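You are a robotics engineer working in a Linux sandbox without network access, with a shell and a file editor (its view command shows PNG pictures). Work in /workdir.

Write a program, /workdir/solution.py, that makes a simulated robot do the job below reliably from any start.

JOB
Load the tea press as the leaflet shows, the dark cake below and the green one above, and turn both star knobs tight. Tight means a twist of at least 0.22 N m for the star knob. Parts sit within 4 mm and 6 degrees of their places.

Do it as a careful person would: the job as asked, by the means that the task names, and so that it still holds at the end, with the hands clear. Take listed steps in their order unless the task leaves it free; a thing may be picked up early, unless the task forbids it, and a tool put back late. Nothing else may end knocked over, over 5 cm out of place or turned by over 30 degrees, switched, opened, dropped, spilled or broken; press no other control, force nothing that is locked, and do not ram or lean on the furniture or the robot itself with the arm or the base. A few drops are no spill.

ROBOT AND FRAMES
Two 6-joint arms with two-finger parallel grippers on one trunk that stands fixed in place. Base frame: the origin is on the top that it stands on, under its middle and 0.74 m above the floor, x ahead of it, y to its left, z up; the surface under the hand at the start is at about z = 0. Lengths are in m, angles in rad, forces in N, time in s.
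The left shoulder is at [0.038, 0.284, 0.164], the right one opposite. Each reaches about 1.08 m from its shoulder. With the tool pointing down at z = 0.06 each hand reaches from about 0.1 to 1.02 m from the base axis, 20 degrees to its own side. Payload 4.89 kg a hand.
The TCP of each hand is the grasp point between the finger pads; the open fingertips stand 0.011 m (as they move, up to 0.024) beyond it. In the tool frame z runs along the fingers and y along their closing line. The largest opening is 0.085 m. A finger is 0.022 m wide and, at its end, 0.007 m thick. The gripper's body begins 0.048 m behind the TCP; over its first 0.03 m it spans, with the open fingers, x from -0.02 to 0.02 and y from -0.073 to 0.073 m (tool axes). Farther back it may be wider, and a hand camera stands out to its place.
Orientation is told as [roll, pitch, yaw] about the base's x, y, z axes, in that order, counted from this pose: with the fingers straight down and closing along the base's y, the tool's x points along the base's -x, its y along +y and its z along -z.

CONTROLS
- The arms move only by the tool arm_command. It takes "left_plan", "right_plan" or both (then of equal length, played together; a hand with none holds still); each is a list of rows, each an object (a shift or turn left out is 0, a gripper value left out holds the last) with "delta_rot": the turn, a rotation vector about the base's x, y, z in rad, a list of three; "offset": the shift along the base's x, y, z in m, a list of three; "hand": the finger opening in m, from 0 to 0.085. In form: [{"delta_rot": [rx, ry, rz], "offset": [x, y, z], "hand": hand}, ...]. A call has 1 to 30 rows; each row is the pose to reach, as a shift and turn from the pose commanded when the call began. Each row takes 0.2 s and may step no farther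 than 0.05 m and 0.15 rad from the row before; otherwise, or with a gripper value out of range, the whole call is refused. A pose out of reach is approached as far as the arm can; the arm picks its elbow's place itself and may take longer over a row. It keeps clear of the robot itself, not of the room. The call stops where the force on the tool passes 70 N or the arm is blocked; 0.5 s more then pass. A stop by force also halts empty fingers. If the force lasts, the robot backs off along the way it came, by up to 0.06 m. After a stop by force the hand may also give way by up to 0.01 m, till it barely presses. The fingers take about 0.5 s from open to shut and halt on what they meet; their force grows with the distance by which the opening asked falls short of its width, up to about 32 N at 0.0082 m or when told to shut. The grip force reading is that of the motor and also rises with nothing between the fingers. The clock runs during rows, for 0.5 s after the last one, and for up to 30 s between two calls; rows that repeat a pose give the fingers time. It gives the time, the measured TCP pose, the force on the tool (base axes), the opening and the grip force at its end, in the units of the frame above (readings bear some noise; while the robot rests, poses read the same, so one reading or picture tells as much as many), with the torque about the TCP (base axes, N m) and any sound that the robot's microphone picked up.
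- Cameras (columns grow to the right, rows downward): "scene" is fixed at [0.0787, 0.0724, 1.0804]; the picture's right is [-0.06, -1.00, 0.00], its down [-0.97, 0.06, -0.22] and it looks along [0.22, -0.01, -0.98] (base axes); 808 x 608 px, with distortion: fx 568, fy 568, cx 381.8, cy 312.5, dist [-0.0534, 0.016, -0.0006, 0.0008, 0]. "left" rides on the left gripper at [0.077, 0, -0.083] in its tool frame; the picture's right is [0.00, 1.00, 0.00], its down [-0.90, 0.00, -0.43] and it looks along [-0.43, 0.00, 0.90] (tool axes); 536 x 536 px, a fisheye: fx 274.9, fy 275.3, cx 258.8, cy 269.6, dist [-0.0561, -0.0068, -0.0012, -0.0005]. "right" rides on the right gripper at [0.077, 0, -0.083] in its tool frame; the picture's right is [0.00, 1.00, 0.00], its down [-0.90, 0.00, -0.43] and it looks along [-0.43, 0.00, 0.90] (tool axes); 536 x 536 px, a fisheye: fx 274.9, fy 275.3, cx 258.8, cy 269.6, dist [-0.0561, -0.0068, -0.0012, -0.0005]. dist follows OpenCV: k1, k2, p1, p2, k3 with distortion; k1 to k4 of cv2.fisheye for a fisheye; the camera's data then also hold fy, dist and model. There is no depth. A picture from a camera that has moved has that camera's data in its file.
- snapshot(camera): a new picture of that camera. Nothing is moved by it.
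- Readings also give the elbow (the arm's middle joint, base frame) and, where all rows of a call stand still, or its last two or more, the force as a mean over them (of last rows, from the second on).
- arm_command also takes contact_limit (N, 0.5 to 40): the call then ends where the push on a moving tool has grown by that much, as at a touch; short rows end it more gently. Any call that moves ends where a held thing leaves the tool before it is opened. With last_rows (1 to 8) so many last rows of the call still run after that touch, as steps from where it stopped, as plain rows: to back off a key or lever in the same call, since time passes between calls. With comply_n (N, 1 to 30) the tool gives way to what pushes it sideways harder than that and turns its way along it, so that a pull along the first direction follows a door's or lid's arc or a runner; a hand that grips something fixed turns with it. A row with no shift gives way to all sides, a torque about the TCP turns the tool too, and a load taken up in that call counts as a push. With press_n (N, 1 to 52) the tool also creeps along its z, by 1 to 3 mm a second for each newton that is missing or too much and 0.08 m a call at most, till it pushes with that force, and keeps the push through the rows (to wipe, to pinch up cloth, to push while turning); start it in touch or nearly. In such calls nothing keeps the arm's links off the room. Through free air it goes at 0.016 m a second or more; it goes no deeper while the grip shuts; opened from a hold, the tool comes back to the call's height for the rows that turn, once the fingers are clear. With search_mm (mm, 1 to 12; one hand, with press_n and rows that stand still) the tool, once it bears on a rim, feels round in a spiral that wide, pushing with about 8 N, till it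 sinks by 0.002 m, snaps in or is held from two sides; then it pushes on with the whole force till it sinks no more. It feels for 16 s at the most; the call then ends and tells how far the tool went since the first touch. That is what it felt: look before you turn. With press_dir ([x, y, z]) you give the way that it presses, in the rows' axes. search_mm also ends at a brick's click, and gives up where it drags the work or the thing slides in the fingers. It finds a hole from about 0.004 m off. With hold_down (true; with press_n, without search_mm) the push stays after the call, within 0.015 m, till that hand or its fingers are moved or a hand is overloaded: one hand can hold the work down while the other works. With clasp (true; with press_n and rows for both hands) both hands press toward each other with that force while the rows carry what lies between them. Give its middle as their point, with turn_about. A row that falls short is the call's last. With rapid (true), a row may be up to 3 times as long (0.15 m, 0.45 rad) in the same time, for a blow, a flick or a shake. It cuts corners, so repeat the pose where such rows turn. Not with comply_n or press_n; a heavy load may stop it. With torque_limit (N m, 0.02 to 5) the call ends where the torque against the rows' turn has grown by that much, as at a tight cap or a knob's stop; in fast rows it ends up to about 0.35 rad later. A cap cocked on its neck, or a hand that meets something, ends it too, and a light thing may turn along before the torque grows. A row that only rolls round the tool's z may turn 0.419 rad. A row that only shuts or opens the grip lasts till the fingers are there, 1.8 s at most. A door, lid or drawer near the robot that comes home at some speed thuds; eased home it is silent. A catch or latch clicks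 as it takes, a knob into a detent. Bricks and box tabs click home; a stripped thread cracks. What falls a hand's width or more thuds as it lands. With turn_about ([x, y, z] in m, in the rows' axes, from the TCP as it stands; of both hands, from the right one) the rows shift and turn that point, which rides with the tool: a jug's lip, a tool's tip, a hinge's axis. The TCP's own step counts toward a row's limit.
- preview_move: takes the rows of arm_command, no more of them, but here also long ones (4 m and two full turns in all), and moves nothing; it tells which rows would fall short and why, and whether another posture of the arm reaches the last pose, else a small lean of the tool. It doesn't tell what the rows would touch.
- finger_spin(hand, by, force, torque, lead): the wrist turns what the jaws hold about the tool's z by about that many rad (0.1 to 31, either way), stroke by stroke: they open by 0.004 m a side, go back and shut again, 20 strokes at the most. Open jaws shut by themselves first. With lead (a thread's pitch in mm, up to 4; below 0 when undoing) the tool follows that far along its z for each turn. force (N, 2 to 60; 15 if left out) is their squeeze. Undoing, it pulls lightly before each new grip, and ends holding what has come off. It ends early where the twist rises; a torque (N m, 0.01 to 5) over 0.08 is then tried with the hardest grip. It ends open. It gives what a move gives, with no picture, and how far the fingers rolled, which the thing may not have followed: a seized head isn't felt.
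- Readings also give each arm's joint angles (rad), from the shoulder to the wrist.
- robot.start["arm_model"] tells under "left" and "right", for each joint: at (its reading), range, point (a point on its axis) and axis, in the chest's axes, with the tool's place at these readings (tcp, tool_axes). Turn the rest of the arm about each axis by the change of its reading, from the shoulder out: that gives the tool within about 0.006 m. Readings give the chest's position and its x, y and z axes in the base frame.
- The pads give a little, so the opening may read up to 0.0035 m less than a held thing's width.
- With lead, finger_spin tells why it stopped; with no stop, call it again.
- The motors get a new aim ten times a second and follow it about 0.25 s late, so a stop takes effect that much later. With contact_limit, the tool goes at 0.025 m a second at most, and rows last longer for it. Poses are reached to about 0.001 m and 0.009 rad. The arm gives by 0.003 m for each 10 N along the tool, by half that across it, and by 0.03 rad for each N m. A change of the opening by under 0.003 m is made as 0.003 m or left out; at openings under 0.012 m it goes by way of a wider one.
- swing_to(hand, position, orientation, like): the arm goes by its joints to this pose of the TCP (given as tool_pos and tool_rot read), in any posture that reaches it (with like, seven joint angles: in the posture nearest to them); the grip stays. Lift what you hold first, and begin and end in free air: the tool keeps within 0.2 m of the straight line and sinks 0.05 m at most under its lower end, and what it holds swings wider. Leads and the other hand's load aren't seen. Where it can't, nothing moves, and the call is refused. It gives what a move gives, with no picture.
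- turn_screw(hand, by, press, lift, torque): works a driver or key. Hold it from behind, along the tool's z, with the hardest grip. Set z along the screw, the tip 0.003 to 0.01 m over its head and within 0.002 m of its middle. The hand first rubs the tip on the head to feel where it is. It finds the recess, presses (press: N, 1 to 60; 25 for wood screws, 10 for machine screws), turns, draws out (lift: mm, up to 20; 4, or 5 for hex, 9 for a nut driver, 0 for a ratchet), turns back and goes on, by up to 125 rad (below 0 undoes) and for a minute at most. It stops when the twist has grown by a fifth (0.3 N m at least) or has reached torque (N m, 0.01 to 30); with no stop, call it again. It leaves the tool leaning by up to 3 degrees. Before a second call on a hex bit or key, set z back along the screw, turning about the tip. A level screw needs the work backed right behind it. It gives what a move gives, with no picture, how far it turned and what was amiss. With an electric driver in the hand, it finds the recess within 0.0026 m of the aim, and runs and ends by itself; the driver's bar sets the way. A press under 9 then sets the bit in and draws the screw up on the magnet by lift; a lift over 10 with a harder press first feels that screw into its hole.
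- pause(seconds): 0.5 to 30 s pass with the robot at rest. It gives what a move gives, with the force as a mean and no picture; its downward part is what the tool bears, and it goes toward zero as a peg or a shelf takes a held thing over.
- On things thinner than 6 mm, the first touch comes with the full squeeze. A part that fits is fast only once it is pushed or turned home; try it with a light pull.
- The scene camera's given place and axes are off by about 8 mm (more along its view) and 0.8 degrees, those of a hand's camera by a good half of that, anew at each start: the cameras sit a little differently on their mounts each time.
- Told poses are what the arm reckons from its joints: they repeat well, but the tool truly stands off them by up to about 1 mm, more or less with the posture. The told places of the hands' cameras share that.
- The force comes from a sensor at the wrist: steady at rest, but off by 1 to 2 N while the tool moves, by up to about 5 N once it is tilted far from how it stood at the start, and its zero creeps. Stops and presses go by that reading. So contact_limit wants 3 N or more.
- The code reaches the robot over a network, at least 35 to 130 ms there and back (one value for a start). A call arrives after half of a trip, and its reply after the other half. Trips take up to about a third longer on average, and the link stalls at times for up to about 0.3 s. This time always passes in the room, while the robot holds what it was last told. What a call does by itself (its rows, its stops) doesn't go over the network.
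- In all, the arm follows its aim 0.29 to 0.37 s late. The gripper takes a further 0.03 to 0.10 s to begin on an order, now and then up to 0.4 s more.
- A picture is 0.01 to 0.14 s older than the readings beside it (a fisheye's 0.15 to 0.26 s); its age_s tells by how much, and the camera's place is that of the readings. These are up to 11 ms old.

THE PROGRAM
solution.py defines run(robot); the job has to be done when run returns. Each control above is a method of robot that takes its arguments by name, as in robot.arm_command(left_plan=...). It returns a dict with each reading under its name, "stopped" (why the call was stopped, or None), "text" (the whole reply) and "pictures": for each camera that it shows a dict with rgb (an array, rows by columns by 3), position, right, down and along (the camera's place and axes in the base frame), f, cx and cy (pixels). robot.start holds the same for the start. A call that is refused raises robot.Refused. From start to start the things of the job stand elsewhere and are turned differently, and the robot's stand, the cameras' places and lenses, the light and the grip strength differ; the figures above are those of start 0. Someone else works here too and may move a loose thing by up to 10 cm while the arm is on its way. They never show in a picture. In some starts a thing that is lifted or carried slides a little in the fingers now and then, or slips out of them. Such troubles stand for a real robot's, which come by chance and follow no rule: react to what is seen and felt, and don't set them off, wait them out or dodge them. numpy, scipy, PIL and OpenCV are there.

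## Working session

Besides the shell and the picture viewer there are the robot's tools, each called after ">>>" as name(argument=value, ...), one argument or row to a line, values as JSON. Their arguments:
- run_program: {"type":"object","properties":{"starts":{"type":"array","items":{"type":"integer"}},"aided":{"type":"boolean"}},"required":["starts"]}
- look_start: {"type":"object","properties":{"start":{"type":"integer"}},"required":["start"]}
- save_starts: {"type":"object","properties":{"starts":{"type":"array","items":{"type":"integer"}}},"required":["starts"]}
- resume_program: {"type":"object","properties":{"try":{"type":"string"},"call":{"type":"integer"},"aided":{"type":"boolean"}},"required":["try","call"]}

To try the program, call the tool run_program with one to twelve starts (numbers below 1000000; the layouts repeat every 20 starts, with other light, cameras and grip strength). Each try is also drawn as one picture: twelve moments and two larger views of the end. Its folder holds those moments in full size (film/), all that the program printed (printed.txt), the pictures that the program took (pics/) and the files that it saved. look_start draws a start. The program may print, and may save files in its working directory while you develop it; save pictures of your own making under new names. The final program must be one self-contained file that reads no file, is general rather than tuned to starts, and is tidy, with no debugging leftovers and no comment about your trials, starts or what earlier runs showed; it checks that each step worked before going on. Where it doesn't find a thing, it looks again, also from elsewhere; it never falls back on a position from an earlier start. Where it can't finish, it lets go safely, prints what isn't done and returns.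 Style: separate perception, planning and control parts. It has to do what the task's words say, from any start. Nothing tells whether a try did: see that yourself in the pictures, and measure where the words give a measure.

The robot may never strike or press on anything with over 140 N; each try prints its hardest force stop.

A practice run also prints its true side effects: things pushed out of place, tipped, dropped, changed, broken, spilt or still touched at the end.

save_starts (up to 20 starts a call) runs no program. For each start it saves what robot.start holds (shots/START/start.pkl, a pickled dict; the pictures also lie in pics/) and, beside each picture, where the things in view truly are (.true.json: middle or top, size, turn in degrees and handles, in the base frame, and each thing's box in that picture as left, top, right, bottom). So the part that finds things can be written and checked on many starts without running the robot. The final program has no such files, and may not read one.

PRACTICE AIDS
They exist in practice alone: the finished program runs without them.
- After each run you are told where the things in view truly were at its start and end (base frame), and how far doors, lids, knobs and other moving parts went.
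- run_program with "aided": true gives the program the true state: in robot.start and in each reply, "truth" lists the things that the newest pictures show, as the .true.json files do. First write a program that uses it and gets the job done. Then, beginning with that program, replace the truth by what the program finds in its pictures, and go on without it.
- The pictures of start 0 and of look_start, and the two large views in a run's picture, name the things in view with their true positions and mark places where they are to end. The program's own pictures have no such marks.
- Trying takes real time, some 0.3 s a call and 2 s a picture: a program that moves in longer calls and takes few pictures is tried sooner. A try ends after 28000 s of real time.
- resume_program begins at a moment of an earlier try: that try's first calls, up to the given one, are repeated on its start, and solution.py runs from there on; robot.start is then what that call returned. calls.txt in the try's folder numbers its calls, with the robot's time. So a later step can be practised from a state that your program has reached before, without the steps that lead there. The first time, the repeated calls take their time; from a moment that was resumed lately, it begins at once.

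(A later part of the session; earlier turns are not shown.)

```bash
cd /workdir; cat src/c_planning.py
```

```text
# ---------------------------------------------------------------------------
# Planning
# ---------------------------------------------------------------------------

FULL_OPENING = 0.085
ARM_OFFSET = 0.134          # of the tool from the plane in which the arm swings
WRIST_BACK, WRIST_HEIGHT = 0.100, 0.242
WRIST_TURN = 2.85           # either way
REACH = (0.258, 0.87)
ROW_SHIFT, ROW_TURN, ROW_ROLL = 0.045, 0.14, 0.40
LOOK_RISE, LIFT = 0.085, 0.045     # over the grasp: of the last look, and of a part just taken
OVER_PRESS, OVER_ALL = 0.215, 0.33
LEANS = (-0.7, 1.0)         # how far the hand can lean at the table: camera down, camera up
LEAST_GAP = 0.003


def fingertip(opening):
    """How far the fingertips stand beyond the TCP."""
    return np.sqrt(0.0571 ** 2 - (0.0376 - (FULL_OPENING - opening) / 2) ** 2) - 0.032


def wide_of(kind):
    """The opening with which the jaws come down round a part."""
    return kind.width + 0.016


def hand_balls(opening):
    """The gripper, its camera and the end of the arm as balls (x, y, z, radius) in the hand's frame."""
    half, end = opening / 2, -fingertip(opening)
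    finger = [(x, half + 0.0035, end + z, 0.0055) for x in (-0.007, 0.007) for z in (0.004, 0.013)]
    finger += [(0, half + 0.007, end + 0.030, 0.015), (0, half + 0.014, end + 0.052, 0.019),
               (0, 0.043 + 0.3 * half, 0.065, 0.020), (0, 0.035, 0.095, 0.028)]
    middle = [(0, 0, 0.075, 0.030), (0, 0, 0.115, 0.040), (0, 0, 0.160, 0.044), (0, 0, 0.200, 0.048),
              (0, 0, 0.250, 0.062), (0.040, 0, 0.095, 0.024), (-0.083, 0, 0.096, 0.024), (-0.052, 0, 0.112, 0.016)]
    return np.vstack([finger, np.multiply(finger, (1, -1, 1, 1)), middle])


def part_balls(part):
    """A part as balls in the frame that its pose is told in."""
    kind = part.kind
    half = (kind.length - kind.width) / 2
    points = np.array([(x, 0, kind.height / 2) for x in np.linspace(-half, half, 1 + int(half / 0.01))])
    return np.column_stack([to_outer(part.pose, points), np.full(len(points), kind.width / 2 + 0.003)])


def backed(pose, distance):
    """The pose that lies back along the gripper by a distance."""
    return np.r_[pose[:3] + distance * axes_of(pose)[:, Z], pose[3:]]


class Swing:
    """Where one arm stands and how it gets about."""

    def __init__(self, base):
        self.base = np.array(base[:2], float)
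        self.side = np.sign(self.base[1])

    def polar(self, place):
        """Distance and direction from the arm's base; the direction jumps only behind the trunk."""
        x, y = np.moveaxis(np.asarray(place)[..., :2] - self.base, -1, 0)
        return np.hypot(x, y), wrap(np.arctan2(y, x) - 0.8 * self.side) + 0.8 * self.side

    def bearing(self, place):
        """The direction of the arm's plane, which is also the middle of the wrist's range."""
        distance, direction = self.polar(place)
        return direction + self.side * np.arcsin(ARM_OFFSET / np.maximum(distance, ARM_OFFSET))

    def unwound(self, pose):
        """The same pose with its yaw told as the wrist has to turn it."""
        pose, middle = pose.copy(), self.bearing(self.wrist(pose))
        pose[YAW] = middle + wrap(pose[YAW] - middle)
        return pose

    @staticmethod
    def wrist(poses):
        return to_outer(poses, WRIST_HEIGHT * UP[None])[..., 0, :]

    def reaches(self, poses):
        """Whether the arm gets to a pose, or to each of several, with its wrist above the table."""
        wrist = self.wrist(poses)
        distance, turn = self.polar(wrist)[0], wrap(poses[..., YAW] - self.bearing(wrist))
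        lowest = self.wrist_balls(poses)[..., 0, Z]
        return (REACH[0] < distance) & (distance < REACH[1]) & (np.abs(turn) < WRIST_TURN) & (lowest > 0.09)

    def wrist_balls(self, poses):
        """The joints behind the tool, for a pose or for each of several."""
        wrist = self.wrist(poses)
        bearing = self.bearing(wrist)
        normal = np.stack([-np.sin(bearing), np.cos(bearing), 0 * bearing], -1)
        back = np.cross(axes_of(poses)[..., Z], normal)
        joint = wrist + WRIST_BACK * back / np.linalg.norm(back, axis=-1, keepdims=True)
        points = np.stack([joint + share * self.side * ARM_OFFSET * normal for share in (0, 0.5, 1)], -2)
        return np.concatenate([points, np.full_like(points[..., :1], 0.06)], -1)

    def parked(self):
        """Swung round behind its own base, out of the other arm's way."""
        bearing = self.side * 2.7
        place = self.base + 0.33 * heading(bearing) - self.side * ARM_OFFSET * heading(bearing + np.pi / 2)
        return pose_of(*place, 0.45, bearing)

    def arc(self, start, goal):
        """Closely spaced poses from start to goal, round the arm's base."""
        (near, first), (far, last) = self.polar(start), self.polar(goal)
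        length = np.hypot(far - near, (last - first) * max(near, far))
        share = np.linspace(0, 1, 2 + int(max(length / 0.035, np.abs(goal - start)[YAW:].max() / 0.135)))
        poses = start + share[:, None] * (goal - start)
        poses[:, :2] = self.base + ((near + share * (far - near)) * heading(first + share * (last - first))).T
        return poses


# A solid is an upright prism: a rectangle, grown all round by its rounding.
Solid = namedtuple("Solid", "x y top rounding yaw half_x half_y bottom", defaults=(0.0, 0.0, 0.0, -1.0))


def solid_of(part):
    kind, heights = part.kind, part.hull[:, Z]
    return Solid(*part.middle[:2], heights.max(), kind.width / 2, direction_of(axes_of(part.pose)[:, X]),
                 (kind.length - kind.width) / 2, bottom=heights.min() if heights.min() > 0.05 else -1.0)


class Room:
    """What is known to stand on the table."""

    def __init__(self, swings):
        self.trunk = [Solid(0, 0, 0.06, 0.047), Solid(0.01, 0, 0.10, 0, half_x=0.05, half_y=0.02)]
        self.robot = self.trunk + [Solid(-0.02, 0, 0.3, 0.03)] + [Solid(*swing.base, 0.24, 0.075) for swing in swings]
        self.press = None
        self.leaflet = None
        self.parts = []         # those that lie loose
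        self.fitted = []        # those that are in the press
        self.doubted = []

    def rod(self, side, press=None):
        return to_outer(self.press if press is None else press, np.array([[side * ROD_OFFSET, 0, 0]]))[0, :2]

    def stack(self):
        """What is in the press."""
        top = max([BOSS_TOP] + [part.pose[Z] + part.kind.height for part in self.fitted if part.kind not in (BAR, KNOB)])
        return ([Solid(*self.press[:2], top, RING.width / 2 if self.fitted else BOSS_RADIUS)]
                + [solid_of(part) for part in self.fitted if part.kind in (BAR, KNOB)])

    def frame(self):
        rods = [Solid(*self.rod(side), ROD_TOP, ROD_RADIUS) for side in (-1, 1)]
        return rods + [Solid(*self.press[:2], PLATE_TOP, 0, self.press[YAW], *PLATE_HALF)]

    def things(self, but=None):
        loose = [solid_of(part) for part in self.parts if part is not but]
        return loose if self.press is None else loose + self.frame() + self.stack()

    def solids(self, but=None):
        return self.robot + self.things(but)

    def distance(self, points, solids):
        """How far each point is from the leaflet and the solids; negative inside them."""
        x, y, top, rounding, yaw, half_x, half_y, bottom = np.array(solids).T
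        dx, dy = points[..., :1] - x, points[..., 1:2] - y
        along = np.abs(dx * np.cos(yaw) + dy * np.sin(yaw)) - half_x
        across = np.abs(dy * np.cos(yaw) - dx * np.sin(yaw)) - half_y
        over = np.maximum(points[..., 2:] - top, bottom - points[..., 2:])
        distance = corner_distance(corner_distance(along, across) - rounding, over).min(-1)
        if self.leaflet is not None:
            x, y, z = np.moveaxis(to_inner(self.leaflet, points), -1, 0)
            front = (z * LEAFLET_LEAN - x * LEAFLET_TOP) / np.hypot(LEAFLET_LEAN, LEAFLET_TOP)
            profile = np.maximum(np.maximum(front, x - LEAFLET_DEPTH), z - LEAFLET_TOP)
            distance = np.minimum(distance, corner_distance(profile, np.abs(y) - LEAFLET_HALF) - 0.005)
        return distance

    def clearance(self, swing, poses, balls, solids):
        """The least gap, at each of the poses, between the room and the balls or the wrist."""
        wrist = swing.wrist_balls(poses)
        others = [solid for solid in solids if gap(solid, swing.base) > 1e-6]
        return np.minimum((self.distance(to_outer(poses, balls[:, :3]), solids) - balls[:, 3]).min(1),
                          (self.distance(wrist[..., :3], others) - wrist[..., 3]).min(1))

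    def hides(self, camera, part, balls):
        """Whether something fixed or one of the balls takes a part's place or covers it from a camera."""
        top = part.pose[:3] + part.kind.height * UP
        sight = top + np.linspace(0, 1, 60)[:, None] * (camera - top)
        solids = self.robot + self.stack()
        return (self.distance(part.pose[:3], solids) < part.kind.width / 2 - 0.008
                or self.distance(sight, solids).min() < 0.003
                or np.any(np.linalg.norm(sight[:, None] - balls[:, :3], axis=-1) < balls[:, 3]))

    def note(self, seen, in_view):
        """Take in the parts that a picture shows; in_view tells which places it shows well."""
        fresh = []
        for part in sorted(seen, key=lambda part: -part.trust - 0.3 * (part.kind is RING)):
            if all(gap(part.pose, other.pose) > 0.03 for other in fresh):
                fresh.append(part)
        for old in list(self.parts):
            twin = next((part for part in fresh if gap(part.pose, old.pose) < 0.03), None)
            if twin is not None and twin.kind is not old.kind and old.trust > twin.trust + 0.1 and not in_view(old):
                fresh.remove(twin)
            elif twin is not None or in_view(old):
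                self.parts.remove(old)
        self.parts += fresh

    def doubt(self, part):
        """Remember a sighting that came to nothing."""
        self.doubted.append(part)

    def mistrust(self, part):
        """The trust that a part needs where the like of it has come to nothing before."""
        return max([0.0] + [old.trust + 0.05 for old in self.doubted
                            if old.kind is part.kind and gap(old.pose, part.pose) < 0.04])

    def likeliest(self, kind):
        """The part of a kind to take next: of those clearly seen, the nearest to the press."""
        parts = [part for part in self.parts if part.kind is kind]
        return max(parts, key=lambda part: min(part.trust, 0.75) - 0.05 * gap(part.pose, self.press), default=None)


def corner_distance(a, b):
    """The distance from a body, given the distances from two faces of it that meet squarely."""
    return np.hypot(np.maximum(a, 0), np.maximum(b, 0)) + np.minimum(np.maximum(a, b), 0)


def plan_route(room, swing, start, goal, balls, floor):
    """Poses from start to goal that keep as low as floor and what stands in the way allow."""
    def clear_of_robot(pose):
        for centre in (np.zeros(2), swing.base * (1, -1)):
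            if 0 < gap(pose, centre) < 0.2:
                away = (pose[:2] - centre) / gap(pose, centre) + (0.7, 0)
                return [pose + pose_of(*(0.2 - gap(pose, centre)) * away / np.linalg.norm(away))]
        return []

    stops = [start, goal]
    if gap(start, goal) > 0.03 or abs(goal[YAW] - start[YAW]) > 0.3:
        stops[1:1] = clear_of_robot(start) + clear_of_robot(goal)
    poses = np.vstack([start] + [swing.arc(a, b)[1:] for a, b in zip(stops, stops[1:])])
    levels = np.arange(floor, max(floor, OVER_ALL) + 0.03, 0.015)
    trials = np.repeat(poses[:, None], len(levels), 1)
    trials[..., Z] = levels
    solids = room.things() + room.trunk
    clear = room.clearance(swing, trials.reshape(-1, 6), balls, solids).reshape(len(poses), -1)
    enough = np.minimum(0.022, clear[:, -1:] - 0.001)
    need = levels[(np.minimum.accumulate(clear[:, ::-1], 1)[:, ::-1] >= enough).argmax(1)]
    need = np.max([need, np.r_[need[1:], need[-1]], np.r_[need[0], need[:-1]]], 0)
    need[[0, -1]] = np.maximum(need[[0, -1]], (start[Z], goal[Z]))
    index = np.arange(len(poses))
    poses[:, Z] = np.max(need - 0.028 * np.abs(index[:, None] - index), 1)
    return list(poses) + [goal]


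def grasp_pose(part, yaw, lean):
    """The pose of the hand that has its pads on the sides of a part."""
    kind = part.kind
    if part.upright and not lean:
        return pose_of(*part.pose[:2], kind.tip + fingertip(kind.width), yaw)
    depth = 0.007
    lowest = 0.002 + 0.011 * abs(np.sin(lean)) + depth * np.cos(lean)
    pads = pose_of(*part.middle[:2], max(part.middle[Z], lowest), yaw, lean)
    return backed(pads, fingertip(kind.width) - depth)


def approach_clearance(room, swing, part, goal, opening):
    """The least gap round the hand as it comes down, and then along its own axis, to a pose at a part."""
    poses = [backed(goal, distance) for distance in np.linspace(0, LOOK_RISE, 8)]
    poses += [poses[-1] + pose_of(z=height) for height in np.arange(0.02, 0.13, 0.025)]
    return room.clearance(swing, np.array(poses), hand_balls(opening), room.solids(but=part)).min()


def righting(kind, axis):
    """The lean that best stands up a held part with this axis, and the tilt that the part is left with."""
    tilt = wrap(np.arctan2(axis[X], axis[Z]), 2 * np.pi if kind.sided else np.pi)
    lean = np.clip(-tilt, *LEANS)
    return lean, tilt + lean


def grasp_turns(part, present):
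    """The yaws and leans with which the jaws shut squarely on a part, as (cost, yaw, lean)."""
    kind, axes = part.kind, axes_of(part.pose)
    if kind is BAR:
        first, step = direction_of(axes[:, X]), np.pi
    elif not part.upright:
        first, step = direction_of(axes[:, Z]), np.pi / 12
    elif kind is KNOB:
        first, step = part.pose[YAW] + np.pi / 12, np.pi / 6
    else:
        first, step = present[YAW], np.pi / 12
    for yaw in first + np.arange(0, 2 * np.pi - 0.01, step):
        for lean in (0.0, 0.3, -0.3, 0.55, -0.5, 0.8, *LEANS):
            axis = axes[:, Z] @ axes_of(pose_of(yaw=yaw, pitch=lean))
            if part.upright:
                yield 8 * abs(lean), yaw, lean
            elif abs(axis[Y]) < (0.5 if kind is BAR else 0.18):
                last_lean, tilt = righting(kind, axis)
                yield lean ** 2 + last_lean ** 2 + 6 * abs(axis[Y]) + 6 * abs(tilt), yaw, lean


def plan_grasps(room, swing, part, present):
    """The ways for one arm to take a part, as (cost, pose)."""
    for cost, yaw, lean in grasp_turns(part, present):
        grasp = swing.unwound(grasp_pose(part, yaw, lean))
        if not (swing.reaches(grasp) and swing.reaches(backed(grasp, LOOK_RISE))):
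            continue
        clearance = approach_clearance(room, swing, part, grasp, wide_of(part.kind))
        if clearance > LEAST_GAP:
            cost += (0.03 / min(clearance, 0.03) + 1.5 * swing.polar(grasp)[0]
                     + 0.1 * abs(grasp[YAW] - swing.bearing(grasp)))
            if gap(present, grasp) < 0.15:
                cost += 0.2 * abs(grasp[YAW] - present[YAW]) - 0.5
            yield cost, grasp


def drag_shift(room, part):
    """The level shift that best takes a part away from all that hems it in."""
    solids = room.solids(but=part)
    shifts = 0.06 * np.column_stack([heading(np.arange(24) * np.pi / 12).T, np.zeros(24)])
    high = room.distance(part.middle * (1, 1, 0) + 0.1 * UP + shifts, solids)
    low = [room.distance(part.hull + 0.004 * UP + share * shifts[:, None], solids).min(1) for share in (0.3, 0.6, 1)]
    return shifts[np.argmax(high + 2 * np.minimum(low, 0.01).sum(0))]


def plan_drags(room, swing, part, shift):
    """The ways for one arm to set its shut fingertips on a part and shift it, as (cost, pose)."""
    for yaw in np.arange(24) * np.pi / 12:
        for lean in (0.0, 0.3, -0.3, 0.55, -0.5):
            start = swing.unwound(backed(pose_of(*part.middle[:2], part.hull[:, Z].max(), yaw, lean), fingertip(0.0)))
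            ends = np.array([start, start + pose_of(*shift)])
            if swing.reaches(ends).all():
                clearance = min(approach_clearance(room, swing, part, pose, 0.0) for pose in ends)
                if clearance > LEAST_GAP:
                    yield 0.03 / min(clearance, 0.03) + abs(lean) + 1.5 * swing.polar(start)[0], start


def plan_putting_aside(room, swing, held, present):
    """Poses of the hand that set a held part down, as upright as can be, where it can well be taken again."""
    lean, tilt = righting(held.kind, axes_of(held.pose)[:, Z])
    if abs(tilt) > 1.8:
        lean, tilt = present[PITCH], LEANS[1]
    balls = hand_balls(wide_of(held.kind))
    up = axes_of(pose_of(pitch=lean))[Z]
    height = -min((held.hull @ up).min(), (balls[:, :3] @ up - balls[:, 3]).min())
    spots = level_grid((0.12, 0.47), (-0.40, 0.41), height, 0.04).reshape(-1, 3)
    poses = np.array([swing.unwound(pose_of(*spot, yaw, lean)) for spot in spots for yaw in np.arange(8) * np.pi / 4])
    again = poses + pose_of(pitch=np.clip(tilt, *LEANS) - lean)
    fit = swing.reaches(poses) & swing.reaches(again) & (np.abs(swing.polar(poses)[0] - 0.53) < 0.22)
    poses, again, solids = poses[fit], again[fit], room.solids()
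    hand = np.minimum(*(room.clearance(swing, stack, balls, solids) for stack in (poses, again)))
    part = np.min([room.distance(poses[:, :3] * (1, 1, 0) + z * UP, solids) - need
                   for z, need in ((0.005, held.kind.length / 2 + 0.06), (0.12, 0.11), (0.22, 0.11))], 0)
    cost = (np.hypot(*(poses[:, :2] - present[:2]).T) + 0.03 * np.abs(poses[:, YAW] - present[YAW])
            - 20 * np.minimum(part, 0) - 40 * np.minimum(hand - 0.03, 0))
    return poses[np.argsort(cost)[:20]]


def hand_pose_for(held, place, yaw):
    """The pose of the upright hand that has the foot of a held part at place."""
    return pose_of(*(place - axes_of(pose_of(yaw=yaw)) @ held.pose[:3]), yaw)


def plan_setting(room, swing, held, place, yaws, present):
    """Of the given yaws, the one at which the hand best sets a held part down at place."""
    poses = np.array([swing.unwound(hand_pose_for(held, place, yaw)) for yaw in yaws])
    poses = poses[swing.reaches(poses)]
    if not len(poses):
        raise Failure(f"the place of the {held.kind.name} is out of reach")
    solids = [solid for solid in room.solids() if gap(solid, place) > 0.01]
    clearance = room.clearance(swing, poses, hand_balls(wide_of(held.kind)), solids)
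    return poses[np.argmax(np.minimum(clearance, 0.02) - 0.002 * np.abs(poses[:, YAW] - present[YAW]))][YAW]
```

```bash
cd /workdir; cat src/d_control.py; cat dev/harness.py dev/drop.py dev/short.py dev/ed.py dev/hunts.py dev/ev.py
```

```text
# ---------------------------------------------------------------------------
# Control
# ---------------------------------------------------------------------------

class Arm:
    """One arm: its moves, its readings and its camera."""

    def __init__(self, robot, name):
        self.robot, self.name = robot, name
        self.swing = Swing(robot.start["arm_model"][name]["point"][0])
        self.read(robot.start)
        self.aim = self.position, self.axes
        self.held = None                # a Part, with its pose in the hand's frame
        self.grip = None
        self.asked = self.least = FULL_OPENING      # the opening last asked for; the least while a part is held
        self.press = None               # the pose of the press as this arm reckons it
        self.correction, self.table = np.zeros(6), None
        view = View(robot.start["pictures"][name]).inside(self.position, self.axes)
        self.mount = view.position, view.axes

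    def read(self, reply):
        self.position, rotation, self.force, self.torque, self.opening = (
            np.array(reply[f"{self.name}_{key}"], float)
            for key in ("tool_pos", "tool_rot", "force", "wrist_torque", "opening"))
        self.axes = Rotation.from_euler("xyz", rotation).as_matrix()
        self.pose = self.swing.unwound(pose_of(*self.position, rotation[2], rotation[1]))

    def look(self):
        picture = self.robot.snapshot(camera=self.name)["pictures"][self.name]
        return View(picture, self.correction, self.table)

    def in_hand(self, view):
        """A view of this arm's camera, told in the hand's frame."""
        axes = view.told[1] @ self.mount[1].T
        return view.inside(view.told[0] - axes @ self.mount[0], axes)

    def rows(self, poses):
        """Poses as shifts and turns from the one commanded; turns run on past half a circle."""
        rows, last = [], np.zeros(3)
        for pose in poses:
            turn = Rotation.from_matrix(axes_of(pose) @ self.aim[1].T).as_rotvec()
            other = turn * (1 - 2 * np.pi / max(np.linalg.norm(turn), 1e-9))
            last = min(turn, other, key=lambda option: np.linalg.norm(option - last))
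            rows.append({"offset": (pose[:3] - self.aim[0]).tolist(), "delta_rot": last.tolist()})
        return rows

    def command(self, rows, **options):
        """Play rows; returns why they were stopped, or None."""
        reply = self.robot.arm_command(**{f"{self.name}_plan": rows}, **options)
        self.read(reply)
        self.asked = rows[0].get("hand", self.asked)
        position = self.aim[0] + rows[-1].get("offset", 0)
        axes = Rotation.from_rotvec(rows[-1].get("delta_rot", np.zeros(3))).as_matrix() @ self.aim[1]
        astray = (np.linalg.norm(position - self.position) > 0.008
                  or Rotation.from_matrix(axes @ self.axes.T).magnitude() > 0.08)
        own_way = reply["stopped"] or astray or "press_n" in options
        self.aim = (self.position, self.axes) if own_way else (position, axes)
        if self.held is not None and self.opening < self.least:
            raise Failure(f"the {self.held.kind.name} slipped from the jaws")
        return reply["stopped"] or ("fell short" if astray else None)

    def aimed(self):
        """The commanded pose."""
        _, pitch, yaw = Rotation.from_matrix(self.aim[1]).as_euler("xyz")
        return self.swing.unwound(pose_of(*self.aim[0], yaw, pitch))

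    def follow(self, poses, shift=ROW_SHIFT, hand=None, hold=2, **options):
        """Go through poses in straight rows; returns why it was stopped, or None."""
        steps = [self.aimed()]
        for pose in poses:
            change = pose - steps[-1]
            count = int(np.ceil(max(np.linalg.norm(change[:3]) / shift, np.linalg.norm(change[3:]) / ROW_TURN) - 1e-3))
            steps += [steps[-1] + change * (k + 1) / count for k in range(count)]
        steps = steps[1:] + steps[-1:] * max(hold, len(steps) == 1)
        for first in range(0, len(steps), 28):
            rows = self.rows(steps[first:first + 28])
            if hand is not None:
                rows[0]["hand"] = hand
            stopped = self.command(rows, **options)
            if stopped:
                return stopped
        return None

    def move(self, *poses, **options):
        stopped = self.follow(poses, **options)
        if stopped == "fell short" and np.linalg.norm(self.position - poses[-1][:3]) < 0.03:
            stopped = self.follow(poses[-1:])
        if stopped:
            raise Failure(f"the {self.name} arm did not arrive ({stopped})")

    def settle(self, pose, **options):
        """Move to a pose nearby and take out what the arm is still off it."""
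        self.move(pose, **options)
        for _ in range(2):
            turn = Rotation.from_matrix(self.axes @ self.aim[1].T).magnitude()
            if np.linalg.norm(self.position - pose[:3]) < 0.0004 and turn < 0.006:
                break
            self.aim = self.position, self.axes
            self.move(pose)

    def rise(self, height, **options):
        pose = self.aimed()
        pose[Z] = max(pose[Z], height)
        self.move(pose, hold=0, **options)

    def creep(self, goal, limit=6.0):
        """Go slowly toward a pose till something is touched; returns whether it was."""
        return self.follow([goal], shift=0.004, hold=0, contact_limit=limit) is not None

    def lower(self, lowest, limit=6.0):
        """Go straight down till something is touched; returns whether it was."""
        goal = self.aimed()
        goal[Z] = lowest
        return self.creep(goal, limit)

    def feel_for_hole(self):
        """Press the held part lightly on the rim that it bears on, and circle till it sinks in."""
        self.command([{}] * 2, press_n=8.0, search_mm=4.0)

    def slide(self, shift, press):
        """Shift slowly along the table, pressing down on what is under the fingertips if asked."""
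        rows = [{"offset": (shift * share).tolist()} for share in np.linspace(0, 1, 13)]
        self.command(rows, **({"press_n": 6.0, "press_dir": [0, 0, -1]} if press else {"contact_limit": 10.0}))

    def shut_on(self, kind):
        """Shut the jaws, less hard on a cake; returns whether they stop on such a part."""
        self.command([{"hand": kind.width - 0.006 if kind in CAKES else 0.0}])
        self.least = self.opening - 0.0035
        return -0.004 < self.opening - kind.width < 0.005

    def still_holds(self):
        """Whether the jaws, given time to shut, still stop on something."""
        self.least = -np.inf
        self.command([{}] * 3)
        self.least = self.opening - 0.0035
        return self.opening > self.asked + 0.003

    def let_go(self, opening):
        self.held = None
        self.command([{"hand": float(min(opening, FULL_OPENING))}])

    def can_follow(self, poses):
        """Whether the robot would reach all these poses without meeting itself."""
        rows = self.rows(poses)
        rows = rows[::-1][::1 + len(rows) // 30][::-1]
        return "fall short" not in self.robot.preview_move(**{f"{self.name}_plan": rows})["text"]

    def roll(self, angle, step=ROW_ROLL, lead=0.0, **options):
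        """Turn about the upright through the TCP, sinking by lead for each clockwise turn."""
        count = int(np.ceil(abs(angle) / step))
        turns = angle * np.arange(1, count + 1) / count
        rows = [{"delta_rot": [0, 0, turn], "offset": [0, 0, lead * turn / (2 * np.pi)]} for turn in turns.tolist()]
        return self.command(rows, **options)

    def touch(self, place, height, margin=0.008):
        """Feel with the shut fingertips for a top within a margin of this height; returns its height."""
        pose = self.swing.unwound(pose_of(*place, height + fingertip(0.0) + margin, self.press[YAW] - np.pi / 2))
        self.rise(OVER_PRESS)
        self.move(pose_of(*place, OVER_PRESS, pose[YAW]), hand=0.0, hold=0)
        self.move(pose, hold=1)
        if self.lower(pose[Z] - margin - 0.008, limit=4.0):
            self.command([{}] * 4, press_n=5.0)
        return self.position[Z] - fingertip(0.0)


# ===================== development harness =====================
import pickle, time, traceback
np.set_printoptions(precision=4, suppress=True, linewidth=250)
_LOG = open('log.txt', 'w'); _REC = []; _S = {'clock': 0, 'truth': None, 'n': 0, 'tag': ''}
def _log(*a):
    print(f"[{_S['n']} {_S['clock']:.0f}]", *[round(float(x), 4) if isinstance(x, (float, np.floating)) else x for x in a], file=_LOG, flush=True)
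def _short(T): return [(t['name'], tuple(t['centre']), t['yaw'], t['tilt']) for t in T or []]
class _Spy:
    def __init__(s, r): s.r = r; s.start = r.start; s.Refused = r.Refused; s.known = {}
    def __getattr__(s, name):
        f = getattr(s.r, name)
        def call(**kw):
            _S['n'] += 1
            try: o = f(**kw)
            except s.r.Refused as e: _log('REFUSED', name, e); raise
            _S['clock'] = o.get('clock', _S['clock'])
            if o.get('truth'): _S['truth'] = o['truth']
            if name == 'preview_move':
                if 'fall short' in o['text']: _log('preview', o['text'][:160].replace('\n', ' '))
            elif o.get('stopped') and 'as much as was asked' not in o['stopped']: _log('STOP', o['stopped'][:200])
            for l in o['text'].split('\n'):
                if any(w in l for w in ('sound', 'heard', 'thud', 'crack', 'click')): _log('SOUND', l[:200])
            if name == 'arm_command': _S['last'] = {k: v for k, v in o.items() if k not in ('pictures', 'text', 'truth')}
            _REC.append((_S['n'], name, _S['clock'], _short(o.get('truth')), {k: o.get(k) for k in ('left_tool_pos', 'right_tool_pos', 'left_opening', 'right_opening')}))
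            return o
        return call
_PICS = []
_look = Arm.look
def _look2(self):
    v = _look(self)
    import inspect
    who = [f.function for f in inspect.stack()[1:5] if f.function not in ('wrapped', '<listcomp>', '<genexpr>')]
    pic = dict(v.lens); pic['rgb'] = cv2.imencode('.png', np.ascontiguousarray(pic['rgb']))[1]
    _PICS.append(dict(n=_S['n'], who=who, side=self.name, pic=pic, corr=self.correction, table=self.table, truth=_S['truth'], pose=self.pose, axes=self.axes, opening=self.opening,
                      held=None if self.held is None else (self.held.kind.name, self.held.pose), press=self.press, mount=self.mount, tag=_S['tag']))
    return v
Arm.look = _look2
def _true(job):
    T = [t for t in _S['truth'] or [] if t['name'] == _S['tag']]
    a = job.arm
    if a.held is None or not T: return ''
    t = min(T, key=lambda t: np.linalg.norm(t['centre'] - a.position))
    return f"| true-believed {((t['centre'] - a.position) @ a.axes - to_outer(a.held.pose, a.held.kind.height / 2 * UP[None])[0]).round(4) * 1e3} tilt {t['tilt']}"
Job.report = lambda self, *a: _log(*a, _true(self))
def _trace(cls, name, before=None, after=None):
    f = getattr(cls, name)
    def wrapped(self, *a, **k):
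        if before: before(self, *a)
        r = f(self, *a, **k)
        if after: after(self, r, *a)
        return r
    setattr(cls, name, wrapped)
def _parts(job):
    out = []
    for p in job.room.parts:
        d = min([gap(t['centre'], p.pose) for t in _S['truth'] or [] if t['name'] == p.kind.name] + [9])
        out.append(f"{p.kind.name.split()[-1 if 'tea' not in p.kind.name else 0]}({p.pose[0]:.3f},{p.pose[1]:.3f}) t{p.trust:.2f} e{d*1e3:.0f}")
    return ' | '.join(out)
def _tag(job, t): _S['tag'] = t; _log('==', t)
_trace(Job, 'survey', after=lambda j, r: _log('survey', [a.press[[0, 1, 3]] for a in j.arms], 'leaflet', j.room.leaflet, '\n     ', _parts(j)))
_trace(Job, 'load', before=lambda j, l: _tag(j, l.kind.name))
_trace(Job, 'start_knob', before=lambda j, s: _tag(j, 'star knob'))
_trace(Job, 'examine', before=lambda j, k, p: _log('EXAMINE', k.name, p[:2]))
_trace(Job, 'sweep', before=lambda j, p: len(p) == 1 and _log('SWEEP', j.arm.name))
_trace(Job, 'set_aside', before=lambda j, *a: _log('SET ASIDE', np.degrees(j.arm.held.pose[3:5])), after=lambda j, r: _log('NOTE aside', j.arm.name, j.lost_at, j.arm.pose[3:5]))
_trace(Job, 'drag', before=lambda j, p: _log('NOTE DRAG', p.middle), after=lambda j, r, p: _log('NOTE dragged', j.arm.pose[:5]))
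_trace(Job, 'reach', after=lambda j, r, *a: _log('reach', j.arm.name, r if r is None else r[:5]))
_trace(Job, 'close_on', after=lambda j, r, p, g: _log('close', r, p.middle, round(p.trust, 2), 'lean', g[PITCH], j.arm.opening, '' if p.upright else 'NOTE odd'))
_find = Hunt.find
def _find2(self, area):
    t0 = time.time(); p = _find(self, area)
    T = [t for t in _S['truth'] or [] if t['name'] == self.kind.name]
    t = p and min(T, key=lambda t: gap(t['centre'], p.middle), default=None)
    _HUNTS.append(dict(n=_S['n'], kind=self.kind.name, area=area, solids=[tuple(s) for s in self.distance.keywords['solids']], leaflet=self.distance.func.__self__.leaflet, count=len(self.views), truth=T))
    c = p and to_outer(p.pose, self.kind.height / 2 * UP[None])[0]
    _log('NOTE HUNT', p and f"{c.round(3)} tilt {np.degrees(p.pose[PITCH]):.0f} t{p.trust:.2f}", t and f"| err {((c - t['centre']) * 1e3).round(0)} true tilt {t['tilt']}", f'{time.time() - t0:.0f}s')
    return p
Hunt.find = _find2; _HUNTS = []
_run = run
def run(robot):
    _S['truth'] = robot.start.get('truth')
    t = time.time()
    try: _run(_Spy(robot))
    except Exception: _log(traceback.format_exc()); print(traceback.format_exc()[-400:])
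    _log('end', time.time() - t)
    pickle.dump(dict(pics=_PICS, rec=_REC, hunts=_HUNTS), open('out.pkl', 'wb'))
# deliberate drops, for practice only
Job.tighten = lambda self: None
_D = dict(armed=False, done=set(), rng=None, p={'star knob': 0.8, 'pressure cap': 0.8, 'yoke bar': 0.6})
def _drop(arm, rows):
    held, asked, arm.held = arm.held, arm.asked, None
    _command(arm, rows + [dict(rows[-1], hand=min(0.085, held.kind.width + 0.02))] if rows else [{'hand': min(0.085, held.kind.width + 0.02)}])
    _log('NOTE DROP', held.kind.name, 'at', to_inner(arm.press, arm.position).round(3), 'lean', arm.pose[PITCH])
    arm.held = held
    _command(arm, [{'hand': asked}])
_bring = Job.bring
def _bring2(self, place, entry, yaws):
    if _D['rng'] is None: _D['rng'] = np.random.default_rng(int(self.robot.start['left_tool_pos'][0] * 1e4) + 2)
    rng, arm = _D['rng'], self.arm
    key = (arm.held.kind.name, round(entry, 3), len(self.knobs))
    armed = key not in _D['done'] and rng.random() < _D['p'].get(arm.held.kind.name, 0.3)
    _D['done'].add(key)
    if armed and arm.held.kind is not BAR and rng.random() < (0.7 if arm.held.kind.sided else 0.35):
        lean = rng.choice([-1.2, 1.2, 1.4])
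        for yaw in rng.uniform(-3, 3, 12):
            pose = arm.swing.unwound(pose_of(*arm.pose[:2], 0.14, yaw, lean))
            route = self.route(arm, pose, 0.14)
            if arm.swing.reaches(pose) and self.room.clearance(arm.swing, pose[None], self.balls(arm), self.room.solids())[0] > 0.03 and arm.can_follow(route):
                arm.move(*route); _drop(arm, [])
    _D['armed'] = armed
    return _bring(self, place, entry, yaws)
Job.bring = _bring2
_command = Arm.command
def _command2(self, rows, **o):
    if _D['armed'] and self.held is not None and len(rows) > 4:
        _D['armed'] = False
        n = len(rows) - 2
        k = int(_D['rng'].integers(max(0, n - 5), n) if _D['rng'].random() < 0.8 else _D['rng'].integers(0, n))
        _drop(self, rows[:k + 1])
    return _command(self, rows, **o)
Arm.command = _command2
Job.tighten = lambda self: None
_c = Job.__init__
def _init(self, r):
    _c(self, r)
Job.__init__ = _init
def sub(f,a,b):
    s=open(f).read(); assert s.count(a)==1,(f,a,s.count(a)); open(f,'w').write(s.replace(a,b))
def between(f,a,b,new):
    s=open(f).read(); assert s.count(a)==1,(f,a,s.count(a)); i=s.index(a); j=s.index(b,i+1) if b else len(s); open(f,'w').write(s[:i]+new+s[j:])
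A,B,C,D,J=(f'/workdir/src/{n}.py' for n in ('a_things','b_perception','c_planning','d_control','e_job'))
exec(open('/workdir/dev/lib.py').read())
def hunts(pattern):
    for run in sorted(glob.glob(pattern)):
        o=load(run)
        for h in o.get('hunts',[]):
            P=[p for p in o['pics'] if p['n']<=h['n']][-h['count']:]
            room=Room([]); room.leaflet=h['leaflet']
            yield run[5:],h,P,partial(room.distance,solids=h['solids'])
import sys,re,glob
# brief list of notable events of runs
for run in sorted(sys.argv[1:],key=lambda r:(r.split('_')[0],int(r.split('start')[1]))):
    print('##',run[5:]); tag='';n=0;last=None
    for l in open(run+'/log.txt'):
        l=l.rstrip()
        if '] == ' in l: tag=l.split('== ')[1].split()[0 if 'tea' in l else -1]; continue
        show=any(w in l for w in('TROUBLE','SOUND','ODD','Traceback','Error','close False','SWEEP','REFUSED','NOTE')) or ('STOP' in l and 'left the tool' not in l)
        m=re.search(r'slide \[(.*?)\] \[(.*?)\].*believed \[(.*?)\] tilt (\d+)',l)
        if m:
            s=[float(x) for x in m[1].split()];t=[float(x) for x in m[3].split()]
            show=max(map(abs,s))>0.002 or max(map(abs,t))>2 or int(m[4])>1 or abs(float(m[2].split()[0]))>0.06
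        key=re.sub(r'[-\d.\s]+','',l)[:30]
        if show and key!=last and n<int(__import__('os').environ.get('N',14)): print('  ',tag,re.sub(r' +',' ',l)[:150]); n+=1; last=key
```

```bash
cd /workdir; sed -n 1,300p src/e_job.py
```

```text
# ---------------------------------------------------------------------------
# The job
# ---------------------------------------------------------------------------

TRUSTED, FOUND = 0.5, 0.55      # the least trust in a part that stands upright, and in one that was hunted
TIGHT = 0.35                    # N m: the twist that each knob has to stand, with a margin on 0.22
ATTEMPTS, TAKES = 5, 8          # for each step, and for each taking within it


class Job:
    """The steps of the job, each of which checks its own result."""

    def __init__(self, robot):
        self.robot = robot
        self.arms = [Arm(robot, "left"), Arm(robot, "right")]
        self.room = Room([arm.swing for arm in self.arms])
        self.lost_at = None             # where the part that is wanted next was last seen or felt
        self.offset = np.zeros(2)       # of the top of the stack from the press's axis
        self.knobs = {}                 # the knob on each rod

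    # -- Getting about

    def balls(self, arm):
        balls = hand_balls(max(arm.opening, 0.06))
        return balls if arm.held is None else np.vstack([balls, part_balls(arm.held)])

    def route(self, arm, goal, floor):
        if self.room.leaflet is None:
            floor = OVER_ALL
        return plan_route(self.room, arm.swing, arm.aimed(), goal, self.balls(arm), floor)

    def travel(self, goal, floor=0.12, **options):
        self.arm.move(*self.route(self.arm, goal, floor), **options)

    def park(self, arm):
        parked = arm.swing.parked()
        if gap(arm.pose, parked) > 0.05:
            arm.move(*self.route(arm, parked, OVER_ALL), hold=0)

    def use(self, arm):
        """Make this the working arm."""
        for other in self.arms:
            if other is not arm:
                self.park(other)
        self.arm = arm

    # -- Looking

    def look_from(self, x, y, z, yaw):
        """A view from this pose of the working hand, or None if it can't get there."""
        arm = self.arm
        pose = arm.swing.unwound(pose_of(x, y, z, yaw))
        clearance = self.room.clearance(arm.swing, pose[None], hand_balls(FULL_OPENING), self.room.solids())[0]
        route = self.route(arm, pose, min(z, OVER_PRESS))
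        if not (arm.swing.reaches(pose) and clearance > 0.01 and arm.can_follow(route)):
            return None
        arm.move(*route, hand=FULL_OPENING)
        return arm.look()

    def sweep(self, places):
        """Views from poses given for the left hand and mirrored for the right."""
        side = self.arm.swing.side
        views = [self.look_from(x, side * y, z, side * yaw) for x, y, z, yaw in places]
        return [view for view in views if view is not None]

    def survey(self):
        """Find the press, the leaflet and the parts, and calibrate both hands' cameras."""
        room = self.room
        pictures = self.robot.start["pictures"]
        wide = [View(pictures[arm.name]) for arm in self.arms]
        taken = []
        for arm in self.arms:
            self.use(arm)
            views = self.sweep([(0.42, 0.30, OVER_ALL, 0.0), (0.40, 0.03, OVER_ALL, 0.0), (0.2, 0.12, OVER_ALL, -1.57)])
            if room.press is None:
                room.press = find_press(views)
            if room.press is None:
                views += self.sweep([(0.28, y, OVER_ALL, 0.0) for y in (0.25, 0.0, -0.25)])
                room.press = find_press(views + [View(pictures["scene"])])
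            if room.press is None:
                raise Failure("the press was not found")
            wide += views
            room.leaflet = find_leaflet(wide)
            self.calibrate_camera()
            arm.table = np.median([view.table for view in views], 0)
            taken += [(arm, view) for view in views]
        for arm, view in taken:
            view.correct(arm.correction)
        room.leaflet = find_leaflet(wide)
        for arm, view in taken:
            self.note(arm, view)

    def calibrate_camera(self):
        """Look at the empty press from afar, then from close by, and fit the camera's mounting to it."""
        arm, room = self.arm, self.room

        def views_from(places):
            views = [self.look_from(room.press[X] + x, room.press[Y] + y, z, yaw) for x, y, z, yaw in places]
            return [view for view in views if view is not None]

        views = []
        for low, high, turn in ((0.19, 0.29, 0.0), (0.22, 0.33, 0.5)):
            views += views_from([(0.03, 0, high, turn), (0.03, -0.06, low, turn), (0.03, 0.06, low, turn),
                                 (0, 0, low, turn - 1.4), (0, 0, low, turn + 1.4)])
            if len(views) >= 4:
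                arm.press, arm.correction, error = calibrate(views, room.press, arm.correction)
                if error < 0.5:
                    break
        else:
            raise Failure(f"the {arm.name} camera could not be calibrated on the press")
        room.press = arm.press
        yaws = wrap(room.press[YAW] + np.pi / 4, np.pi / 2) + np.arange(-2, 3) * np.pi / 2
        yaws = sorted(yaws, key=lambda yaw: abs(yaw - arm.swing.bearing(room.press)))[:3]
        views += views_from([(0, 0, 0.075, yaw) for yaw in sorted(yaws, reverse=True)])
        arm.press, arm.correction, error = calibrate(views, room.press, arm.correction)
        self.report("calibrated", len(views), arm.press[:2] - room.press[:2], arm.correction, error)

    def note(self, arm, view, area=WORK_AREA, expected=None):
        """Bring the list of loose parts up to date with a view; less is asked of one that is expected."""
        room, hand = self.room, arm.in_hand(view)
        balls = hand_balls(arm.opening)[:-7]
        balls[:, :3] = (balls[:, :3] - hand.position) @ hand.axes @ view.axes.T + view.position

        def in_view(part):
            sight = part.pose[:3] - view.position
            rim = to_outer(part.pose, part.kind.edges[:, :3])
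            return (np.hypot(*sight[:2]) < min(-0.9 * sight[2], 0.15) and view.shows(rim).all()
                    and not room.hides(view.position, part, balls + (0, 0, 0, 0.01)))

        def trusted(part):
            foreseen = expected is not None and part.kind is expected.kind and gap(part.pose, expected.pose) < 0.015
            least = 0.6 * TRUSTED if foreseen else max(TRUSTED, room.mistrust(part))
            return part.trust > least and not room.hides(view.position, part, balls)

        room.note([part for part in find_parts(view, area) if trusted(part)], in_view)

    def views_round(self, place):
        """Views of a place from three sides, by the first hand that can take them."""
        inward = heading(direction_of(self.room.press - pose_of(*place[:2])))
        for arm in sorted(self.arms, key=lambda arm: (arm.swing.polar(place)[0] > 0.8, arm is not self.arm)):
            self.use(arm)
            bearing, views = arm.swing.bearing(place), []
            for turn in sorted((-1.8, 0.0, 1.8), reverse=bool(arm.pose[YAW] > bearing)):
                options = (self.look_from(*(place[:2] + shift * inward), 0.22, bearing + turn)
                           for shift in (0.0, 0.06, 0.12, 0.2))
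                views += islice(filter(None, options), 1)
            if len(views) > 1:
                return views
        return []

    def examine(self, kind, place):
        """Look for a part that has been near a place and may lie in any way; returns it or None."""
        room = self.room
        distance = partial(room.distance, solids=room.solids())
        for _ in range(3):
            views = self.views_round(place)
            for view in views:
                self.note(self.arm, view)
            part = Hunt(views, kind, distance).find(area_round(place, 0.25)) if views else None
            if part is None or part.trust < 0.7 * FOUND:
                return None
            if gap(part.middle, place) < 0.08:
                break
            place = part.middle
        if part.trust < FOUND:
            return None
        room.note([part], lambda old: False)
        return part if part in room.parts else None

    def search(self, kind):
        """The part of a kind to take next: one that was lost, else one that is known, else any on the table."""
        room = self.room
        part = self.lost_at is not None and self.examine(kind, self.lost_at)
        self.lost_at = None
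        if part or room.likeliest(kind):
            return part or room.likeliest(kind)
        places = [(0.2, 0.0, 0.24, -1.57), (0.17, -0.2, 0.24, -1.57), (0.36, 0.12, 0.24, 0.0), (0.42, 0.36, 0.24, 0.0),
                  (0.58, 0.45, OVER_ALL, 0.0), (0.58, 0.1, OVER_ALL, 0.0), (0.25, 0.15, 0.24, 2.5)]
        views = []
        for arm in sorted(self.arms, key=lambda arm: arm is not self.arm):
            self.use(arm)
            for view in (view for place in places for view in self.sweep([place])):
                views.append(view)
                self.note(arm, view)
                if room.likeliest(kind):
                    return room.likeliest(kind)
        for place in Hunt(views, kind, partial(room.distance, solids=room.solids())).places(WORK_AREA, 4):
            part = self.examine(kind, place) or room.likeliest(kind)
            if part:
                return part
        raise Failure(f"no {kind.name} was found")

    def lose(self, part):
        """No longer rely on where a part was seen."""
        self.room.parts = [other for other in self.room.parts if other is not part]
        self.lost_at = part.middle

    # -- Taking a part

    def reach(self, plan, opening):
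        """Bring a hand near the best pose that a plan offers for either arm; returns that pose or None."""
        ways = [(cost - 0.8 * (arm is self.arm), pose, arm) for arm in self.arms for cost, pose in plan(arm)]
        for _, pose, arm in sorted(ways, key=lambda way: way[0])[:40]:
            self.use(arm)
            route = self.route(arm, backed(pose, LOOK_RISE), 0.09)
            if arm.can_follow(route + [pose]):
                arm.move(*route, hand=opening)
                return pose
        return None

    def take(self, kind):
        """Find a part of this kind, stand it upright if need be, grasp it and lift it."""
        misses = 0
        for _ in range(TAKES):
            part = self.search(kind)
            grasp = None
            if misses < 2 or part.upright:
                grasp = self.reach(lambda arm: plan_grasps(self.room, arm.swing, part, arm.pose), wide_of(kind))
            if grasp is None:
                misses = 0
                self.drag(part)
                continue
            if part.upright:
                part, grasp = self.confirm(part, grasp)
            if part is None:
                continue
            if not self.close_on(part, grasp):
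                misses += 1
            elif part.upright and not grasp[PITCH]:
                return
            else:
                self.set_aside()
        raise Failure(f"the {kind.name} could not be taken")

    def confirm(self, part, grasp):
        """Look at a part from just above; returns it and its grasp as they now are, unless it has moved."""
        arm, room, kind = self.arm, self.room, part.kind
        self.note(arm, arm.look(), area_round(part.pose, 0.2), part)
        seen = min((other for other in room.parts if other.kind is kind and other is not part),
                   key=lambda other: gap(other.pose, part.pose), default=None)
        if seen is None or gap(seen.pose, part.pose) > 0.12:
            self.lose(part)
            room.doubt(part)
            return None, None
        room.parts = [other for other in room.parts if other is not part]
        period = {BAR: np.pi, KNOB: np.pi / 6}.get(kind)
        grasp = grasp_pose(seen, grasp[YAW] + (wrap(seen.pose[YAW] - part.pose[YAW], period) if period else 0.0),
                           grasp[PITCH])
        if (gap(seen.pose, part.pose) > 0.015 or not arm.swing.reaches(grasp)
                or approach_clearance(room, arm.swing, seen, grasp, wide_of(kind)) < LEAST_GAP):
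            return None, None
        return seen, grasp

    def close_on(self, part, grasp):
        """Come down on a part, shut the jaws and lift it; returns whether the hand has it."""
        arm, kind = self.arm, part.kind
        arm.settle(backed(grasp, 0.03 if part.upright else 0.06), shift=0.02)
        if not arm.creep(grasp, limit=8.0) and arm.shut_on(kind):
            if part.upright and not grasp[PITCH]:
                arm.held = self.sight_in_hand(part)
            else:
                arm.held = Part(kind, pose_within(arm.pose, part.pose))
        if arm.held is None:
            self.lose(part)
            arm.let_go(wide_of(kind))
            arm.move(backed(grasp, LOOK_RISE), hold=0)
            return False
        self.room.parts.remove(part)
        arm.move(backed(grasp + pose_of(z=LIFT / 3), LIFT * 2 / 3), hold=0)
        return True

    def sight_in_hand(self, part):
        """Look at the upright part that the jaws have shut on; returns it in the hand's frame, if it is there."""
        arm, kind = self.arm, part.kind
        spin = part.pose[YAW] - arm.pose[YAW] if kind is KNOB else 0.0
        expected = pose_of(*to_inner(arm.pose, part.pose[:3]) * (1, 0, 1), spin=spin)
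        view = arm.in_hand(arm.look())
        seen = fit_grasped_part(view, kind, expected)
        shift = seen.pose[X] - expected[X]
        self.report("grasped", shift, seen.trust)
        if abs(shift) > 0.004:
            return None
        arm.grip = Grip(view, seen)
        return Part(kind, expected + pose_of(shift / 2))

    def check_grip(self):
        """Look how the part now sits in the jaws, and allow for it."""
        arm = self.arm
        slide = arm.grip.slide(arm.in_hand(arm.look()))
        self.report("slide", slide[:3], slide[4:])
        arm.held.pose[Z] += slide[Z]
        if abs(slide[X]) > 0.0015 or abs(slide[PITCH]) > 0.06:
            raise Failure(f"the {arm.held.kind.name} turned in the jaws")

    def set_aside(self):
        """Set the held part down on a free spot of the table, as upright as the hand can."""
        arm, held = self.arm, self.arm.held
```

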